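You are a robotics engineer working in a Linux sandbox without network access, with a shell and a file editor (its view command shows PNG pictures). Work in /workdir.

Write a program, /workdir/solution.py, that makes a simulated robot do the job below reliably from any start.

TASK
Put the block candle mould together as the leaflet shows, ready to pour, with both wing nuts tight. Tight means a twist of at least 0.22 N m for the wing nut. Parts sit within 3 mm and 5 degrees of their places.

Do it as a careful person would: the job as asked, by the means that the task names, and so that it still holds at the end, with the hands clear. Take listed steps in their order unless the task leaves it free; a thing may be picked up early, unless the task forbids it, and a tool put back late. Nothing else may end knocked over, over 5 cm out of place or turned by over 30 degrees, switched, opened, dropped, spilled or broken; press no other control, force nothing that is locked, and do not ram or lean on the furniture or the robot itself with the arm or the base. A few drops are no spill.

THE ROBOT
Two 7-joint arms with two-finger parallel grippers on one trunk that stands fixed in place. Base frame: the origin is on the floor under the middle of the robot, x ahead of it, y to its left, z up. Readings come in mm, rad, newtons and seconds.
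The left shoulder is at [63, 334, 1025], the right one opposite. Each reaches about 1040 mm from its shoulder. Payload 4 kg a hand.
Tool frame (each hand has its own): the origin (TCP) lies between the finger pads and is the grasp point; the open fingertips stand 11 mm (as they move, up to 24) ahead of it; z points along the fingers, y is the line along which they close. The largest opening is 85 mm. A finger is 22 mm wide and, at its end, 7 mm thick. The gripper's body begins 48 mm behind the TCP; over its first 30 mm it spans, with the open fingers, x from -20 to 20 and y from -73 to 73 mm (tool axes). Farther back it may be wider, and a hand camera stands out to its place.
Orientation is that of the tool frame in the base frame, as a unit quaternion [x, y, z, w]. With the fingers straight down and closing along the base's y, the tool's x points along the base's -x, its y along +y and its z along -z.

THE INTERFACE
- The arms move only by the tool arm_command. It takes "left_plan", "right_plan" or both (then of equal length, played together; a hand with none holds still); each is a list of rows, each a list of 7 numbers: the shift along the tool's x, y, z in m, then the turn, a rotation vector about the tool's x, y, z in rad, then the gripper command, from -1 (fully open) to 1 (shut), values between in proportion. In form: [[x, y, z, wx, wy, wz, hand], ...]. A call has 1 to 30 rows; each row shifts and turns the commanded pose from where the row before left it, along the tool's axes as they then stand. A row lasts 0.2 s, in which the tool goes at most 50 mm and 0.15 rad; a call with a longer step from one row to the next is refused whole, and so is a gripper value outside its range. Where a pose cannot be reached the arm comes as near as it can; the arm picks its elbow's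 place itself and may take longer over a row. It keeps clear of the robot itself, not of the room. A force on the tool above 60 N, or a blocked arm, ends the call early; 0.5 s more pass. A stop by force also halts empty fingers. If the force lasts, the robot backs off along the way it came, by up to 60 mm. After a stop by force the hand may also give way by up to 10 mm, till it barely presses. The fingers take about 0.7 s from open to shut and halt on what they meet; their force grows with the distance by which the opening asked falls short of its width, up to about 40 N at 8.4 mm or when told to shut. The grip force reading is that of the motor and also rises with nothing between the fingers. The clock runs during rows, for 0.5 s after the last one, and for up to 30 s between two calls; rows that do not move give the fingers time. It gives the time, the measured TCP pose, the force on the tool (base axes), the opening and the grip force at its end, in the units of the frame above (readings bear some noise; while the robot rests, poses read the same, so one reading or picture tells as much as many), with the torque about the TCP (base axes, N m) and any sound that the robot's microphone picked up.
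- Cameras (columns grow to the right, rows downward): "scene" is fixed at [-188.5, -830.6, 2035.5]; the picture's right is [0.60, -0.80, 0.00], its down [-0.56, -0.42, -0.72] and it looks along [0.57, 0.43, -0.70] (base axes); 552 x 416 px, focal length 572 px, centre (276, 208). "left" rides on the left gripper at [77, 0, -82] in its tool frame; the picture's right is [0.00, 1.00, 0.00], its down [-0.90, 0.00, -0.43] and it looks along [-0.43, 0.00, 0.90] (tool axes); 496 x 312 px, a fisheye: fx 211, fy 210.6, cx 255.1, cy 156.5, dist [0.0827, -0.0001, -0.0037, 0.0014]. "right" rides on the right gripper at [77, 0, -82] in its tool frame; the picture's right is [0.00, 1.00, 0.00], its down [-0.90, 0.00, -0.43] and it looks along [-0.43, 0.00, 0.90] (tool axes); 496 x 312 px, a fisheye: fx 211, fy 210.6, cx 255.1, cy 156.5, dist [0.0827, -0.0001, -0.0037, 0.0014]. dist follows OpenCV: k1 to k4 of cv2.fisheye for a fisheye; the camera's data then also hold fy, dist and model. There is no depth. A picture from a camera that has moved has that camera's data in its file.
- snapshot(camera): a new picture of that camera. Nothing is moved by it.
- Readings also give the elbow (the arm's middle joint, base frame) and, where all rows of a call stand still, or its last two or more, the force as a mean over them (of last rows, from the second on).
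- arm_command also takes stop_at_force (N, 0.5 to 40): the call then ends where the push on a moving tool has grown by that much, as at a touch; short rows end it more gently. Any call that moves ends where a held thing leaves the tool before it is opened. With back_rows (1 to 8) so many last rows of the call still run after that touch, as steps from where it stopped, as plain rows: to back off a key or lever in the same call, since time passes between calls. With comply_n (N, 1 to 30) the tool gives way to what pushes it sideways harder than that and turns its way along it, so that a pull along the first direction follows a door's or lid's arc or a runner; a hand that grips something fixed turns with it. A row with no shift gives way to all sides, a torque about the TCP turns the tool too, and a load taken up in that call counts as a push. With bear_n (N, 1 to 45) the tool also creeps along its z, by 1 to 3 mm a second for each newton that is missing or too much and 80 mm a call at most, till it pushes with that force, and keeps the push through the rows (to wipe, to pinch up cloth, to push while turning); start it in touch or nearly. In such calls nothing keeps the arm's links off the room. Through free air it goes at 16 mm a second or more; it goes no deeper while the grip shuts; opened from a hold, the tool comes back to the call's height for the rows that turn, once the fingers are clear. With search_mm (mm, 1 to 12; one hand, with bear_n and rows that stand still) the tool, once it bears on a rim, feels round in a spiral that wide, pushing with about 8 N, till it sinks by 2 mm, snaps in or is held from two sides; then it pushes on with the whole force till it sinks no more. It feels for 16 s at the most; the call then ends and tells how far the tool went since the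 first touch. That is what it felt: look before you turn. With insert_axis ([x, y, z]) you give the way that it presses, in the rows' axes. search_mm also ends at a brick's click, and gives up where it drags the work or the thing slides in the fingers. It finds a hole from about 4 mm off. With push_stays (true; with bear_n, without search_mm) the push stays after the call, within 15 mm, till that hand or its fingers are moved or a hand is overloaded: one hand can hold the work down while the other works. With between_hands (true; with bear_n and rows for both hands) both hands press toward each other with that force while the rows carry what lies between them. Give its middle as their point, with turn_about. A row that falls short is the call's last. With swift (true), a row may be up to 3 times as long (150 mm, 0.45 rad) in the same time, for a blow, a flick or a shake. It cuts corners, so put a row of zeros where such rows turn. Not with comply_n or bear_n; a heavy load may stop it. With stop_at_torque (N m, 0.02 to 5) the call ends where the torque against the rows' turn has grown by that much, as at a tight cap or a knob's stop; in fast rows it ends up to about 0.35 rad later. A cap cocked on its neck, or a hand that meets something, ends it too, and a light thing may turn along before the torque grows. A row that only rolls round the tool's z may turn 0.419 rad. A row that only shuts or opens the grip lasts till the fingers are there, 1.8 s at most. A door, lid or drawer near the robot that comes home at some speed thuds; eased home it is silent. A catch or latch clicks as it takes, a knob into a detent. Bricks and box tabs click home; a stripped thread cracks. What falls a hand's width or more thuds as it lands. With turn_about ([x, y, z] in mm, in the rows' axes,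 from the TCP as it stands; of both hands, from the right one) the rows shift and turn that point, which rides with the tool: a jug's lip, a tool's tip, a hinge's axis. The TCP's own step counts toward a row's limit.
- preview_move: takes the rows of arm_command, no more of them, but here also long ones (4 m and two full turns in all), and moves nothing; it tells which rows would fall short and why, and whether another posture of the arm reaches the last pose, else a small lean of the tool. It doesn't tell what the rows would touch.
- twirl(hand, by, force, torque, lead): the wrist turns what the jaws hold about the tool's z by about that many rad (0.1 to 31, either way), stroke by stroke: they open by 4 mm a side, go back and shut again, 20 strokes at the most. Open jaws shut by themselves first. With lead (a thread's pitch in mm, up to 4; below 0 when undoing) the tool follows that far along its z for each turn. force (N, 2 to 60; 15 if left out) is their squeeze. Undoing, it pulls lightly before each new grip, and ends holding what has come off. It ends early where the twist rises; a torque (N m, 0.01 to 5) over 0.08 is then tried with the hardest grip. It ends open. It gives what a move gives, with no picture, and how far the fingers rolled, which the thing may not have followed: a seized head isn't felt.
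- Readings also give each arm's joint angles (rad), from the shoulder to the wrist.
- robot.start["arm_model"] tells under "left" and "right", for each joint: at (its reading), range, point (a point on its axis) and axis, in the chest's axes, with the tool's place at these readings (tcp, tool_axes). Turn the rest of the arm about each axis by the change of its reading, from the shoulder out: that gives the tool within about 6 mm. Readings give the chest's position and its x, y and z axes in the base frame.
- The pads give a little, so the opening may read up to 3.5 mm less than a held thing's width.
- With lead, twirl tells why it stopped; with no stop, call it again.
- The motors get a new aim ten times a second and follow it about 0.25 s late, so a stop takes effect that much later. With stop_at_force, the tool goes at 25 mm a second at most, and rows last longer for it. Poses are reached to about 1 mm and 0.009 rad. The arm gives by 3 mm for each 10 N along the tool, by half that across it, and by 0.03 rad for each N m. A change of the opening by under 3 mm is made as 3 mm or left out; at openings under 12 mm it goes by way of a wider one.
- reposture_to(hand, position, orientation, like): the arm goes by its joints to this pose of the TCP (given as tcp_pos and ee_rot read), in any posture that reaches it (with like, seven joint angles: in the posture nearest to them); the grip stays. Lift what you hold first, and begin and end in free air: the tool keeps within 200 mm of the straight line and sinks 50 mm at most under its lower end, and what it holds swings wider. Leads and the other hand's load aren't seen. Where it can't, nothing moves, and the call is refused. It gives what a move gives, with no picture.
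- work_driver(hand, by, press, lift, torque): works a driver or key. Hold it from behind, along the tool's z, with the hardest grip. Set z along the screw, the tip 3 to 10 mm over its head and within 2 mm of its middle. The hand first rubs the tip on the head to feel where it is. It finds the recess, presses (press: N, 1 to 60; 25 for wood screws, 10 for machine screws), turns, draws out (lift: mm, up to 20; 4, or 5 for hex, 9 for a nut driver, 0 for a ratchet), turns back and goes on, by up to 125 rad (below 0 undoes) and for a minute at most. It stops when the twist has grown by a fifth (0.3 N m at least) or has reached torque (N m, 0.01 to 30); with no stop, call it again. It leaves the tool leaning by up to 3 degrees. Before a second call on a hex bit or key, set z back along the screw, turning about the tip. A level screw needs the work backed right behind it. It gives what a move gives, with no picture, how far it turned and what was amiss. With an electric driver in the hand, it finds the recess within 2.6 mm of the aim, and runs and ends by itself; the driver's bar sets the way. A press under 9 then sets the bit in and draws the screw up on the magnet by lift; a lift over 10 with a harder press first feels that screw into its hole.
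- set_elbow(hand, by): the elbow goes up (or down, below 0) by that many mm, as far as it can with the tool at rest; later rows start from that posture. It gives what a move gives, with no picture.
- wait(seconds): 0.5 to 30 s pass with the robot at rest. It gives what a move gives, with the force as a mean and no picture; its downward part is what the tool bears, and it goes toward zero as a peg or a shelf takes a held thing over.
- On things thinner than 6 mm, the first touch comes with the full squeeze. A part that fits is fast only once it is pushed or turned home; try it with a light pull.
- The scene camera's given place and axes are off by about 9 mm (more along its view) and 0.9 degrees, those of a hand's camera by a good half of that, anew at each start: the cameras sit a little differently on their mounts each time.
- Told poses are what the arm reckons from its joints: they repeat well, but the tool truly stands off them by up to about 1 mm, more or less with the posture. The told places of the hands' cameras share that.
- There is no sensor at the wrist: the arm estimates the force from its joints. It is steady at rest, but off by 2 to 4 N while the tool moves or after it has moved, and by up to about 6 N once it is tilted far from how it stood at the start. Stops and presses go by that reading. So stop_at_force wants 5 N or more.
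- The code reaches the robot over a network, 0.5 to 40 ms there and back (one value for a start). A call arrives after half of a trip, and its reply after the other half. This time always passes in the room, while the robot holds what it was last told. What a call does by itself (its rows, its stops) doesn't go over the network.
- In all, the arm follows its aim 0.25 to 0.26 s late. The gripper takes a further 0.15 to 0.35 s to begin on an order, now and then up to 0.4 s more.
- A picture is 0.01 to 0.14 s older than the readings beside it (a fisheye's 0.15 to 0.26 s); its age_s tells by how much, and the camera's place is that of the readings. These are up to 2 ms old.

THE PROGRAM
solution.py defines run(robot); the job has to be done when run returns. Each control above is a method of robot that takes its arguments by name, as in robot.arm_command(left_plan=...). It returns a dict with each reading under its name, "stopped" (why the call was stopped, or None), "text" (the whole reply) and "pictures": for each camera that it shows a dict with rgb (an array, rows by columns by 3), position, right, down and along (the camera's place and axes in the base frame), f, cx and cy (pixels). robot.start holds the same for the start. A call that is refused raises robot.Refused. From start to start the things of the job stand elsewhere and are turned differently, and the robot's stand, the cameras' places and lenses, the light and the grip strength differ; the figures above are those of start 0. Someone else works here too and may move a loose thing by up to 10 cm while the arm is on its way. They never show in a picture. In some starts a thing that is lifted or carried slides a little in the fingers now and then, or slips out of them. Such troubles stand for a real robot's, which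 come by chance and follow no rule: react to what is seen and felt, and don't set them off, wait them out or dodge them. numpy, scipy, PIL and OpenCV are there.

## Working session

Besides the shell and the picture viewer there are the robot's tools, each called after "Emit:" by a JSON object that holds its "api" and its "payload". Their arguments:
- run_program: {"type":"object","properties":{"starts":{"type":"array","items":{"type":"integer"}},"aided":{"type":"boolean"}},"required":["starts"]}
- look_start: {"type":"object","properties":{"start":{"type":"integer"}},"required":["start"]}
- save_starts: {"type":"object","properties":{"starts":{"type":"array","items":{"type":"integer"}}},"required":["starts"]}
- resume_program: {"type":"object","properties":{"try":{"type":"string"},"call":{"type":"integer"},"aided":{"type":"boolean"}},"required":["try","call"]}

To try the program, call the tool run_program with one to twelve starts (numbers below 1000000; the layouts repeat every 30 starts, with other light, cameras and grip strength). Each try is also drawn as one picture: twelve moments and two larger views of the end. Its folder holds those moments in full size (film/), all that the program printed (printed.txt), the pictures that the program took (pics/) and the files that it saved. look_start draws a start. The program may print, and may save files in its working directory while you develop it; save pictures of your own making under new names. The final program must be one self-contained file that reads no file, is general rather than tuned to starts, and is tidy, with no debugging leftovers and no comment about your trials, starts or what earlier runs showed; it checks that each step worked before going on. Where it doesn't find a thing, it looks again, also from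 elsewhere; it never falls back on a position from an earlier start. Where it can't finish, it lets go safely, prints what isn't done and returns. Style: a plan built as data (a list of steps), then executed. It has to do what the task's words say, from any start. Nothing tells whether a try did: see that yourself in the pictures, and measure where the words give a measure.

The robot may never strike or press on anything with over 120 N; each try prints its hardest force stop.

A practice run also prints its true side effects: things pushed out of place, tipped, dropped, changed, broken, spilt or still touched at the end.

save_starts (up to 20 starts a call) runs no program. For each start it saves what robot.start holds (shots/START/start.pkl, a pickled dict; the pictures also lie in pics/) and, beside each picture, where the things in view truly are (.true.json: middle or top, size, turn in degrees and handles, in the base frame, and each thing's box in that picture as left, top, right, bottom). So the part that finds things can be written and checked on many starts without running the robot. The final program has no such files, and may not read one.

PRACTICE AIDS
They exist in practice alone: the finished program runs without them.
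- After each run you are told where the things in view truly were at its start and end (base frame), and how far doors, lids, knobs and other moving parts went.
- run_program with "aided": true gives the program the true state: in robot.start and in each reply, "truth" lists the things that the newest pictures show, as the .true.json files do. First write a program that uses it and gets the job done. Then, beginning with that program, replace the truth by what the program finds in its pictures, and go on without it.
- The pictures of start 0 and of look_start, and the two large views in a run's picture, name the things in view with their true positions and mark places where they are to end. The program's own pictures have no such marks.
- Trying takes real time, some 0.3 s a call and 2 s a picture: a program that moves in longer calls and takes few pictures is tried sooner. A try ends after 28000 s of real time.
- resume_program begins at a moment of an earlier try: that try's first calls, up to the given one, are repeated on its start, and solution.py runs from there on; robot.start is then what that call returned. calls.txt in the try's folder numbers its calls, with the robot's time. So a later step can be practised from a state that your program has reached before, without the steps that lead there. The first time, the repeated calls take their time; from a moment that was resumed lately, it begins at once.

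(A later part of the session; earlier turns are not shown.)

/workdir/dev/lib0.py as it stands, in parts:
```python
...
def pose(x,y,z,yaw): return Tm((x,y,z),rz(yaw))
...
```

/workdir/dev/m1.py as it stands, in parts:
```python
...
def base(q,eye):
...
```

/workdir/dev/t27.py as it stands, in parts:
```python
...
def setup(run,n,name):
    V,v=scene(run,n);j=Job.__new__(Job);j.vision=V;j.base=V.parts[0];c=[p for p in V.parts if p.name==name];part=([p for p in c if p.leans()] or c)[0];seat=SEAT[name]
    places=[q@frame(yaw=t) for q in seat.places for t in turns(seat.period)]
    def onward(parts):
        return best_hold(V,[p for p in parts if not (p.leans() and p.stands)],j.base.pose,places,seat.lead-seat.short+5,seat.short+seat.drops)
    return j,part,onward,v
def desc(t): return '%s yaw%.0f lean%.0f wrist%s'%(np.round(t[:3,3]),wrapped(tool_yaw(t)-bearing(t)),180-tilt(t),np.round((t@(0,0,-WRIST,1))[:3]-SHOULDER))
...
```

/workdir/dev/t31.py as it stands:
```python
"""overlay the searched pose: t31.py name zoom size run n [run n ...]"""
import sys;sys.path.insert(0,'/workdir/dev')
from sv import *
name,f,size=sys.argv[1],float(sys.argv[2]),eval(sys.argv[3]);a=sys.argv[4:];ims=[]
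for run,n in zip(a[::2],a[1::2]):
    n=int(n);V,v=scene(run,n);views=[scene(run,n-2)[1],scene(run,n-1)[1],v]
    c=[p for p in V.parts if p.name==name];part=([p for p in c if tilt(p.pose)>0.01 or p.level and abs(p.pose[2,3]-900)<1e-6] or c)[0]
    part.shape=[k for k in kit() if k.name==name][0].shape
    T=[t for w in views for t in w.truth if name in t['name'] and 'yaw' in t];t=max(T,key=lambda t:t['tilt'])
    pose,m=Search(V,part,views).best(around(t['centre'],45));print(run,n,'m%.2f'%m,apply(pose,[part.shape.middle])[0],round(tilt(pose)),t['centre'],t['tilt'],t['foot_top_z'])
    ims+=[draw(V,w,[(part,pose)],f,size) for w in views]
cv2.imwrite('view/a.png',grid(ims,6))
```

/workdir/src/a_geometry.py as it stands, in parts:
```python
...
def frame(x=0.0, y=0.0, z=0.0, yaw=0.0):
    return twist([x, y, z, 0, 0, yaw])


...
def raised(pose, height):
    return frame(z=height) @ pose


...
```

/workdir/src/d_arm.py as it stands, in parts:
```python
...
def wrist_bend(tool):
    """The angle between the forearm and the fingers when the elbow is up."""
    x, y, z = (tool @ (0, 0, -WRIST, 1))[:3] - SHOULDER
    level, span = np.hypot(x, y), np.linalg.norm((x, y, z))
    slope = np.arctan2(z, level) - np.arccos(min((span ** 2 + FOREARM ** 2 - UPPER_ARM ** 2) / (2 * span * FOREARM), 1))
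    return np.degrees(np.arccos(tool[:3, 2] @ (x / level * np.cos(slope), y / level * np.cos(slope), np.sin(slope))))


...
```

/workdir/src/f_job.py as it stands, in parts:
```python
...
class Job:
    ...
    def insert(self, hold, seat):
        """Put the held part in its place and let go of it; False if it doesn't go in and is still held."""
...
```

```bash
cd /workdir && export OMP_NUM_THREADS=1 OPENBLAS_NUM_THREADS=1; for s in 33 55 45; do sed -n '/=== step 11/,/=== step 12/p' runs/038_start$s/log.txt | grep -m1 -B1 'search pin' | head -1 | awk '{print $2}'; done > /tmp/o; read a b c <<< $(cat /tmp/o | tr '\n' ' '); echo $a $b $c; python3 dev/t31.py pin 1.7 150,150 038_start33 $a 038_start55 $b 038_start45 $c; sed -n '/=== step 11/,/=== step 12/p' runs/038_start45/log.txt | grep -m1 -B12 'Blocked' | sed 's/  */ /g' | cut -c1-150; cat dev/t27.py | head -10
```

```text
84 100 93
038_start33 84 m0.91 [ 671.03 -450.15  919.55] 97 [670.0, -451.0, 920.0] 97 [906.0, 934.0]
038_start55 100 m0.82 [ 635.18 -447.97  920.09] 97 [636.0, -449.0, 920.0] 97 [907.0, 933.0]
038_start45 93 m0.73 [ 590.4  -506.6   920.77] 99 [593.0, -507.0, 921.0] 98 [906.0, 935.0]
 at [ 617.76 -457.59 920.81 -117.47 95.28] TRUE [ 593. -507. 906. -24.] tilt 98
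 >take pin w11 at(0, 0) lean35 c13.6 [call 559 t889.3]
 view 94 call 562 [ 561.1 -565.3 1070. ] j [-1.1 0.9 -0.5 1. -0.6 1.6 1.9]
 >update pin [call 562 t896.9]
 >locate pin [call 562 t896.9]
 at [ 615.97 -454.71 920.81 -117.04 95.28] TRUE [ 593. -507. 906. -24.] tilt 98
 = False
 view 95 call 567 [ 560.4 -561.7 959.2] j [-1.1 1. -0.5 1.2 -0.6 1.4 2.1]
 = True [ 617.14 -455.08 920.81 -117.19 95.28] w 10.8 TRUE [ 593. -507. 906. -24.] tilt 98
 >insert pin w11 at(0, 0) lean35 c13.6 [call 571 t910.0]
 >aim pin w11 at(0, 0) lean35 c13.6 [call 571 t910.0]
 >reposture [call 573 t919.3]
 !! Blocked the arm can't get where it has to go
"""replan at a saved view: t27.py run n name"""
import sys,time;sys.path.insert(0,'/workdir/dev')
from sv import *
SEAT={s[2]:s[3] for s in PLAN if len(s)>2}
def setup(run,n,name):
    V,v=scene(run,n);j=Job.__new__(Job);j.vision=V;j.base=V.parts[0];c=[p for p in V.parts if p.name==name];part=([p for p in c if p.leans()] or c)[0];seat=SEAT[name]
    places=[q@frame(yaw=t) for q in seat.places for t in turns(seat.period)]
    def onward(parts):
        return best_hold(V,[p for p in parts if not (p.leans() and p.stands)],j.base.pose,places,seat.lead-seat.short+5,seat.short+seat.drops)
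    return j,part,onward,v
```

View /workdir/view/a.png

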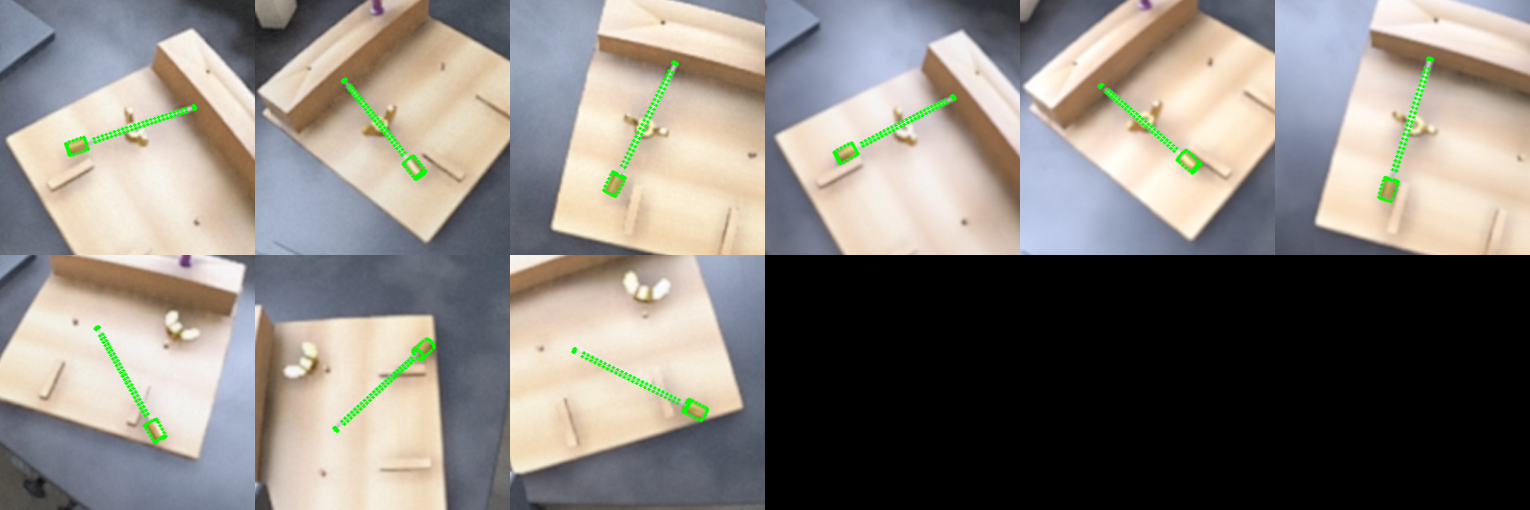

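```bash
cd /workdir && export OMP_NUM_THREADS=1 OPENBLAS_NUM_THREADS=1; cat > /tmp/p.py <<'EOF'
import sys;sys.path.insert(0,'/workdir/dev')
from t27 import *
j,part,onward,v=setup('038_start45',94,'pin');h=onward([part]);a=part.pose@frame(yaw=h.turn)@h.tool;b=j.base.pose@h.place@h.tool
print(desc(a),wrist_bend(a),'->')
for z in (0,107,140): t=raised(b,z);print(desc(t),wrist_bend(t),t[:3,:3].round(2).tolist())
EOF
python3 /tmp/p.py; sed -n '571,574p' runs/038_start45/calls.txt;  sed -n '/=== step 11/,/=== step 12/p' runs/038_start57/log.txt | grep 'INJECT\|SLIP\|search \|make_room\|>drag\|FAILED\|Blocked\|>take\|gap \|load\|play' | sed 's/  */ /g' | cut -c1-170 | tail -12; sed -n '/=== step 12/,$p' runs/038_start57/log.txt | grep 'INJECT\|SLIP\|search \|make_room\|>drag\|FAILED\|Blocked\|>take\|gap \|load\|play' | sed 's/  */ /g' | cut -c1-150 | head -14
```

```text
[ 562. -565.  932.] yaw88 lean60 wrist[ 378. -473.   62.] 90.3756855747043 ->
[ 622. -256. 1042.] yaw-100 lean35 wrist[ 554. -104.  270.] 85.01950674411393 [[-0.04, -1.0, 0.03], [-0.82, 0.05, 0.58], [-0.58, 0.0, -0.82]]
[ 622. -256. 1149.] yaw-100 lean35 wrist[ 554. -104.  377.] 100.61170249357805 [[-0.04, -1.0, 0.03], [-0.82, 0.05, 0.58], [-0.58, 0.0, -0.82]]
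[ 622. -256. 1182.] yaw-100 lean35 wrist[ 554. -104.  410.] 106.42219338403383 [[-0.04, -1.0, 0.03], [-0.82, 0.05, 0.58], [-0.58, 0.0, -0.82]]
571 910.0 s arm_command
572 916.6 s arm_command
573 919.3 s arm_command
574 925.6 s arm_command
 play {'stop_at_force': 6} [ 619.1 -243.7 1054.6] yaw-93 f [-0.1, -5.0, 0.9] T 0.15 w 10.8 stopped in row 8 (right hand): the force []
 play {'stop_at_force': 6} [ 620.4 -243.5 1054.2] yaw-93 f [-0.3, -4.3, -0.2] T -0.01 w 10.8 stopped in row 5 (right hand): the force []
 play {'stop_at_force': 6} [ 621.2 -243. 1056.3] yaw-93 f [-0.6, -4.5, 0.9] T 0.1 w 10.8 stopped in row 5 (right hand): the force []
 play {'stop_at_force': 6} [ 624.2 -241.9 1058.6] yaw-93 f [0.2, -2.6, 0.8] T 0.14 w 10.8 stopped in row 4 (right hand): the force []
 play {'stop_at_force': 6} [ 622.5 -240.3 1061.6] yaw-93 f [-0.1, -1.7, 0.3] T 0.19 w 10.8 stopped in row 4 (right hand): the force []
 play {'stop_at_force': 6} [ 620.8 -238.5 1064.6] yaw-93 f [1.2, -3.1, 0.5] T 0.11 w 10.8 stopped in row 4 (right hand): the force []
 play {'stop_at_force': 6} [ 619.6 -239.9 1062.3] yaw-93 f [-0.2, -2.3, 0.1] T 0.24 w 10.8 stopped in row 6 (right hand): the force []
 play {'stop_at_force': 6} [ 618.1 -240.6 1060.9] yaw-93 f [-0.2, -1.9, -0.6] T 0.21 w 10.8 stopped in row 5 (right hand): the force []
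 play {'stop_at_force': 6} [ 617.6 -241.9 1058.3] yaw-93 f [2.6, -1.3, 0.2] T 0.13 w 10.8 stopped in row 6 (right hand): the force []
 play {'stop_at_force': 6} [ 618.6 -244.7 1048. ] yaw-93 f [0.6, -2.7, 0.4] T 0.27 w 10.8 stopped in row 9 (right hand): the force []
 >gap pin w11 at(0, 0) lean37 c10.9 [call 1126 t1518.7]
 gap 1.2 [-0.8 0.72 -0.44 0.19 0.65 0. ] [ 622.73 -218.11 922.56 -92.18 0.68] m0.45 TRUE [ 619. -233. 927. -6.] tilt 7
 >take funnel w44.5 at(0, 0) lean20 c0.6 [call 1136 t1538.6]
 INJECT funnel moved [-1. -1. 80.]
 search funnel m0.77 [ 727. -541.] [ 724.7 -539.3 963.5] tilt 0 [([725.0, -539.0, 963.0], 0)]
 >take funnel w44.5 at(0, 0) lean20 c0.3 [call 1171 t1582.5]
 >sight_load [call 1185 t1602.4]
 load True [ 622.09 -232.6 1054.39 -2.39 0.18] m0.74 inhand [-5.14 0.19 78.83] TRUE [ 622. -232. 1054. -86.] tilt 0
 play {'stop_at_force': 10} [ 617.5 -231.9 1118.2] yaw-2 f [0.9, -1.3, 1.9] T 0.11 w 45.1 stopped in row 4 (right hand): the force []
 >sight_load [call 1190 t1607.6]
 load True [ 620.14 -232.15 1055.99 -2.26 0.45] m0.71 inhand [-5.17 0.2 78.78] TRUE [ 621. -232. 1056. -86.] tilt 0
 play {'stop_at_force': 10} [ 615.6 -231.3 1117.7] yaw-2 f [0.9, -1.8, 2.3] T -0.03 w 45.1 stopped in row 4 (right hand): the force []
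 >sight_load [call 1195 t1612.8]
 load True [ 620.06 -232.59 1055.85 -2.27 0.6 ] m0.70 inhand [-5.17 0.18 78.8 ] TRUE [ 620. -233. 1056. -86.] tilt 1
 play {'stop_at_force': 10} [ 616.8 -231.1 1116.9] yaw-2 f [-0.1, 0.3, 1.3] T 0.01 w 45.1 stopped in row 4 (right hand): the force []
 >sight_load [call 1200 t1618.3]
```

```bash
cd /workdir && wc -l src/*.py && cat src/a_geometry.py src/b_shapes.py
```

```text
  120 src/a_geometry.py
  220 src/b_shapes.py
  475 src/c_vision.py
  157 src/d_arm.py
  158 src/e_grips.py
  604 src/f_job.py
 1734 total
"""Put the block candle mould together with the right arm and its hand camera.

Lengths are in mm, angles in degrees, and poses are 4 x 4 matrices.  Every part is
described by a model of its edges and solids.  The models are fitted to the pictures,
both where the parts stand and while they are held, and they also decide which grip
has room.  PLAN, at the end of the file, lists the steps in the leaflet's order.
"""
from contextlib import contextmanager, suppress
from dataclasses import dataclass, replace
from functools import lru_cache
from itertools import product
from typing import Callable, Optional

import cv2
import numpy as np
from scipy.spatial.transform import Rotation

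TABLE = 900.0


class Trouble(Exception):
    """A step can't be finished."""


class Slipped(Trouble):
    """The part is no longer in the fingers."""


class Blocked(Trouble):
    """A move didn't get through."""


# ---------------------------------------------------------------------- geometry

def frame(x=0.0, y=0.0, z=0.0, yaw=0.0):
    return twist([x, y, z, 0, 0, yaw])


def twist(six):
    """Pose from a shift and a rotation vector; also takes a list of these."""
    six = np.asarray(six, float)
    pose = np.zeros(six.shape[:-1] + (4, 4))
    pose[..., :3, :3] = Rotation.from_rotvec(six[..., 3:], degrees=True).as_matrix()
    pose[..., :3, 3] = six[..., :3]
    pose[..., 3, 3] = 1
    return pose


def difference(start, end):
    """Shift and rotation vector that lead from one pose to another, in the first one's axes."""
    step = np.linalg.inv(start) @ end
    return np.r_[step[:3, 3], Rotation.from_matrix(step[:3, :3]).as_rotvec(degrees=True)]


def apply(pose, points):
    return np.asarray(points, float) @ np.swapaxes(pose[..., :3, :3], -1, -2) + pose[..., None, :3, 3]


def offset(one, other):
    return np.linalg.norm((one - other)[:3, 3])


def raised(pose, height):
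    return frame(z=height) @ pose


def heading(pose):
    return np.degrees(np.arctan2(pose[1, 0], pose[0, 0]))


def tilt(pose):
    return np.degrees(np.arccos(np.clip(pose[2, 2], -1, 1)))


def straightened(pose, point):
    """The pose turned upright about one of its own points."""
    lean = np.cross(pose[:3, 2], (0, 0, 1))
    turn = twist([0, 0, 0, *tilt(pose) * lean / (np.linalg.norm(lean) + 1e-12)])
    centre = frame(*apply(pose, [point])[0])
    return centre @ turn @ np.linalg.inv(centre) @ pose


def wrapped(angle, period=360):
    return (angle + period / 2) % period - period / 2


def pointing(yaw, lean):
    """Tool with its fingers down, leaning towards the direction yaw, its camera on that side."""
    return frame(yaw=yaw) @ twist([0, 0, 0, 0, -lean, 0]) @ np.diag([1.0, -1.0, -1.0, 1.0])


def box(x0, x1, y0, y1, z0, z1):
    return np.sort(np.array([[x0, y0, z0], [x1, y1, z1]], float), axis=0)


def skin(boxes, spacing):
    """Points on the faces of some boxes."""
    points = []
    for low, high in boxes:
        axes = [np.linspace(a, b, int(np.ceil((b - a) / spacing)) + 1) for a, b in zip(low, high)]
        grid = np.stack(np.meshgrid(*axes), -1).reshape(-1, 3)
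        points.append(grid[((grid == low) | (grid == high)).any(1)])
    return np.vstack(points)


def distance(points, boxes, limit=20):
    """Least distance between any of the points and any of the boxes, up to a limit."""
    points = points[((points > boxes.min((0, 1)) - limit) & (points < boxes.max((0, 1)) + limit)).all(1)]
    outside = np.maximum(boxes[:, :1] - points, points - boxes[:, 1:]).clip(0)
    return np.sqrt((outside ** 2).sum(2).min(initial=limit ** 2))


def screened(points, eye, boxes):
    """Which of the points are hidden from the eye by the boxes."""
    ray = eye - points
    ray[np.abs(ray) < 1e-9] = 1e-9
    a, b = (boxes[:, :1] + 0.15 - points) / ray, (boxes[:, 1:] - 0.15 - points) / ray
    enter, leave = np.minimum(a, b).max(2), np.maximum(a, b).min(2)
    return ((leave > enter.clip(0)) & (enter < 1)).any(0)


# ------------------------------------------------------------------------ shapes
# An edge is a set of rows (x, y, z, and the edge's direction there).  A shape's origin
# is at its foot, and its x runs along the line of the two rods when it is in place.

ROD = 58.0       # from the middle of the base to each rod
POUR = 13.3      # from the middle of the bridge to the hole for the funnel
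ROUND = 1        # the period of a round shape


def line(*corners, spacing=3.0):
    rows = []
    for a, b in zip(np.array(corners[:-1], float), np.array(corners[1:], float)):
        length = np.linalg.norm(b - a)
        count = int(np.clip(round(length / spacing), 1, 24))
        along = 0.06 + 0.88 * (np.arange(count)[:, None] + 0.5) / count
        rows.append(np.hstack([a + (b - a) * along, np.tile((b - a) / length, (count, 1))]))
    return np.vstack(rows)


def oblong(x, y, z, spacing=3.0):
    return line((x, y, z), (-x, y, z), (-x, -y, z), (x, -y, z), (x, y, z), spacing=spacing)


def bracket(x, y, z):
    return line((0, y, z), (x, y, z), (x, -y, z), (0, -y, z))


def circle(x, radius, z):
    angle = np.linspace(0, 2 * np.pi, int(np.clip(3 * radius, 8, 40)), endpoint=False)
    cos, sin, zero = np.cos(angle), np.sin(angle), 0 * angle
    return np.stack([x + radius * cos, radius * sin, z + zero, -sin, cos, zero], 1)


def walls(x, y, wall, z0, z1, x0=None):
    """The four walls of a ring, or the three of a half that begins at x0."""
    start = -x if x0 is None else x0
    ends = [box(k * x, k * (x - wall), -y, y, z0, z1) for k in ((1, -1) if x0 is None else (1,))]
    return ends + [box(start, x, k * y, k * (y - wall), z0, z1) for k in (1, -1)]


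def column(x, radius, z0, z1):
    wide, narrow = 0.92 * radius, 0.39 * radius
    return [box(x - wide, x + wide, -narrow, narrow, z0, z1), box(x - narrow, x + narrow, -wide, wide, z0, z1),
            box(x - 0.7 * radius, x + 0.7 * radius, -0.7 * radius, 0.7 * radius, z0, z1)]


def red(r, g, b):
    return (r - np.maximum(g, b)) / (r + 25)


def blue(r, g, b):
    return (b - r) / (b + 25)


def yellow(r, g, b):
    return (np.minimum(r, g) - b - 0.7 * np.abs(r - g)) / (g + 25)


def purple(r, g, b):
    return (np.minimum(r, b) - g) / (b + 25)


def wood(r, g, b):
    return (r - b / 2) / 255


def pale(r, g, b):
    return np.sqrt(np.minimum(np.minimum(r, g), b) / 255)


def dark(r, g, b):
    return 1 - r / 255


@dataclass
class Shape:
    edges: list              # sharp edges
    solids: list             # boxes that fill it
    paint: Callable          # how strongly a pixel has its colour
    inside: list             # points that show this colour from above ...
    outside: list            # ... and points beside them that don't
    contrast: float          # least difference in paint between the two
    period: float = 180      # it looks the same after this turn
    posts: tuple = ()        # upright cones (x, foot, its radius, top, its radius) that show an outline
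    cell: float = 1.5        # step of the search for it
    tints: tuple = ()        # the paints of the first solids, if not that of the whole; None may look like any

    def __post_init__(self):
        self.edges, self.inside, self.outside = (np.vstack(rows) for rows in (self.edges, self.inside, self.outside))
        self.solids = np.array(self.solids)
        self.tints += (self.paint,) * (len(self.solids) - len(self.tints))
        self.middle = (self.solids.min((0, 1)) + self.solids.max((0, 1))) / 2

    def filling(self, count, chance):
        """Points all through the coloured solids."""
        low, high = self.solids[[tint is self.paint for tint in self.tints]].transpose(1, 0, 2)
        chosen = chance.choice(len(low), count, p=(high - low).prod(1) / (high - low).prod(1).sum())
        return chance.uniform(low[chosen], high[chosen])

    def shift(self, one, other):
        """The farthest that any of it moves between two poses."""
        return np.linalg.norm(apply(one - other, self.edges[:, :3]), axis=1).max()

    def outline(self, eye):
        """The sharp edges, and the sides of the posts as they are seen from the eye."""
        rows = [self.edges]
        for x, foot, lower, top, upper in self.posts:
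            touch = (lower + (upper - lower) * (eye[2] - foot) / (top - foot)) / np.hypot(eye[1], eye[0] - x)
            for sign in (1, -1) * int(abs(touch) < 1):
                angle = np.arctan2(eye[1], eye[0] - x) + sign * np.arccos(touch)
                ends = [(x + r * np.cos(angle), r * np.sin(angle), z) for z, r in ((foot, lower), (top, upper))]
                rows.append(line(*ends, spacing=4))
        return np.vstack(rows)

    def joined(self, other, pose, landmark):
        """This shape with another fixed on it; a landmark is the colour pattern by which both are found."""
        corners = apply(pose, [list(product(*solid.T)) for solid in other.solids])
        edges = np.hstack([apply(pose, other.edges[:, :3]), other.edges[:, 3:] @ pose[:3, :3].T])
        both = replace(self, edges=[self.edges, edges], tints=self.tints + other.tints,
                       solids=[*self.solids, *np.stack([corners.min(1), corners.max(1)], 1)])
        if landmark:
            both.paint, both.contrast = other.paint, other.contrast / 2
            both.inside, both.outside = apply(pose, other.inside[:, :3]), apply(pose, other.outside[:, :3])
        return both


def base_shape():
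    rods = (-ROD, ROD)
    return Shape(
        edges=[oblong(85, 55, 15.5, 7), oblong(18.2, 13.2, 32), oblong(19.7, 14.7, 29.6), oblong(19.7, 14.7, 16),
               oblong(4.75, 4.75, 32), *(circle(x, 6, 110) for x in rods)],
        solids=[box(-85, 85, -55, 55, 0, 15.5), box(-19.7, 19.7, -14.7, 14.7, 0, 29.6),
                box(-18.2, 18.2, -13.2, 13.2, 0, 32),
                *(b for x in rods for b in column(x, 6, 0, 110) + column(x, 3, 110, 133))],
        posts=[p for x in rods for p in ((x, 16, 6, 110, 6), (x, 110, 3, 132, 3))],
        paint=pale, contrast=0.15, tints=(None,),
        inside=[oblong(16, 11, 32, 6), *(circle(x, 1.5, 132) for x in rods)],
        outside=[oblong(25, 20, 32, 8), *(circle(x, 9, 132)[::3] for x in rods)])


def seal_shape():
    return Shape(edges=[oblong(32, 27, 0), oblong(32, 27, 11.6), oblong(29.2, 24.2, 11.6),
                        oblong(20.5, 15.5, 0), oblong(20.5, 15.5, 4)],
                 solids=walls(32, 27, 2.8, 0, 11.6) + walls(32, 27, 11.5, 0, 4), paint=red, contrast=0.15,
                 inside=[oblong(29, 24, 8, 6), oblong(24, 19, 8, 8)],
                 outside=[oblong(37, 32, 8, 7), oblong(15, 10, 8, 6)])


def half_shape():
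    edges, solids, foot = [bracket(20.2, 15.2, 0), bracket(20.2, 15.2, 90)], [], 0
    for x, y, top in ((28.5, 23.5, 27.2), (26, 21, 61), (23, 18, 89.5)):
        edges += [bracket(x, y, foot), bracket(x, y, top)]
        edges += [line((a, k * b, foot), (a, k * b, top), spacing=6)
                  for a, b in ((x, y), (0, y), (0, 15.2)) for k in (1, -1)]
        solids += walls(x, y, y - 15.2, 0, top, x0=0)
        foot = top + 0.9
    return Shape(edges, solids, paint=pale, contrast=0.1, period=360, cell=1.0,
                 inside=[bracket(21.6, 16.6, 90)], outside=[bracket(17.6, 12.6, 90), bracket(25.6, 20.6, 90)[::2]])


def band_shape(x, y, paint):
    return Shape(edges=[oblong(x - k, y - k, z) for k in (0, 4) for z in (0, 14)], solids=walls(x, y, 4, 0, 14),
                 paint=paint, contrast=0.12, inside=[oblong(x - 2, y - 2, 13, 5)],
                 outside=[oblong(x + 6, y + 6, 13, 8), oblong(x - 11, y - 11, 13, 8)])


def bridge_shape():
    return Shape(
        edges=[oblong(72, 12, 10, 4), oblong(72, 12, 0, 6), circle(-ROD, 3.6, 10), circle(ROD, 3.6, 10),
               circle(0, 1.85, 10), circle(POUR, 4.5, 10)],
        solids=[box(-72, 72, -12, 12, 0, 10)], paint=dark, contrast=0.15, period=360,
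        inside=[oblong(68, 8, 10, 8)], outside=[oblong(78, 18, 10, 8)])


def nut_shape():
    wing = ((5.5, 10), (13, 21), (16, 21), (18, 18), (17.5, 13), (7, 3))
    return Shape(
        edges=[circle(0, 6.8, 10), circle(0, 3, 10), circle(0, 7, 0),
               *(line(*((k * x, y, z) for x, z in wing)) for k in (1, -1) for y in (1.5, -1.5))],
        solids=column(0, 7, 0, 10) + [box(k * a, k * b, -1.5, 1.5, z0, z1) for k in (1, -1)
                                      for a, b, z0, z1 in ((7, 10, 6, 12), (10, 13, 9, 16.5), (13, 16.5, 12.5, 20.5))],
        posts=[(0, 0, 7, 10, 7)], paint=yellow, contrast=0.04, cell=1.0,
        inside=[circle(0, 5.5, 9), *(line((k * 8, 0, 10), (k * 17, 0, 18), spacing=1.5) for k in (1, -1))],
        outside=[circle(0, 12, 9)[np.abs(circle(0, 12, 9)[:, 1]) > 6]])


def pin_shape():
    return Shape(edges=[circle(0, 5.3, 112.5), circle(0, 5.5, 97), circle(0, 1.5, 0), circle(0, 1.6, 0)],
                 solids=column(0, 1.4, 0.5, 97) + column(0, 5.5, 97, 112.5),
                 posts=[(0, 97, 5.5, 112, 5.5), (0, 0, 1.5, 97, 1.5)],
                 paint=yellow, contrast=0.08, period=ROUND, cell=1.0, tints=(pale,) * 3,
                 inside=[circle(0, 3.5, 110), circle(0, 3.5, 102)], outside=[circle(0, 12, 106)])


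def funnel_shape():
    return Shape(edges=[circle(0, 22, 67), circle(0, 22, 57), circle(0, 6, 15), circle(0, 4, 0)],
                 solids=column(0, 22, 57, 67) + column(0, 13, 46, 57) + column(0, 4, 0, 46),
                 posts=[(0, 0, 4, 35, 4), (0, 35, 4, 57, 22), (0, 57, 22, 67, 22)],
                 paint=purple, contrast=0.1, period=ROUND,
                 inside=[circle(0, 19, 66), circle(0, 10, 66)], outside=[circle(0, 26, 66)])


def leaflet_shape():
    def across(x, z):
        return x, 0.51 * z, z
    return Shape(edges=[line(across(-210, 130), across(-210, 2), across(210, 2), across(210, 130), spacing=10)],
                 solids=[box(-210, 210, 0.51 * z + 5, 190, z, z + 10) for z in range(0, 270, 10)],
                 paint=pale, contrast=0.1, period=360, cell=3.0, tints=(None,) * 27,
                 inside=[line(across(-204, 60), across(-204, 8), across(204, 8), across(204, 60), spacing=25)],
                 outside=[line((-220, 30, 60), (-220, -10, 8), (220, -10, 8), (220, 30, 60), spacing=25)])


def rack_shape():
    return Shape(edges=[oblong(100, 100, 8, 10), oblong(95, 20, 44, 10) + (0, 70, 0, 0, 0, 0)],
                 solids=[box(-100, 100, -100, 100, 0, 7.5), box(-95, 95, 50, 90, 0, 43.5),
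                         *(box(x - 3, x + 3, -90, -50, 0, 15.5) for x in (-40, 40))],
                 paint=wood, contrast=0.15, period=360, cell=3.0, tints=(None,) * 4,
                 inside=[line((94, 40, 8), (94, -94, 8), (-94, -94, 8), (-94, 40, 8), spacing=20)],
                 outside=[line((107, 40, 8), (107, -107, 8), (-107, -107, 8), (-107, 40, 8), spacing=20)])
```

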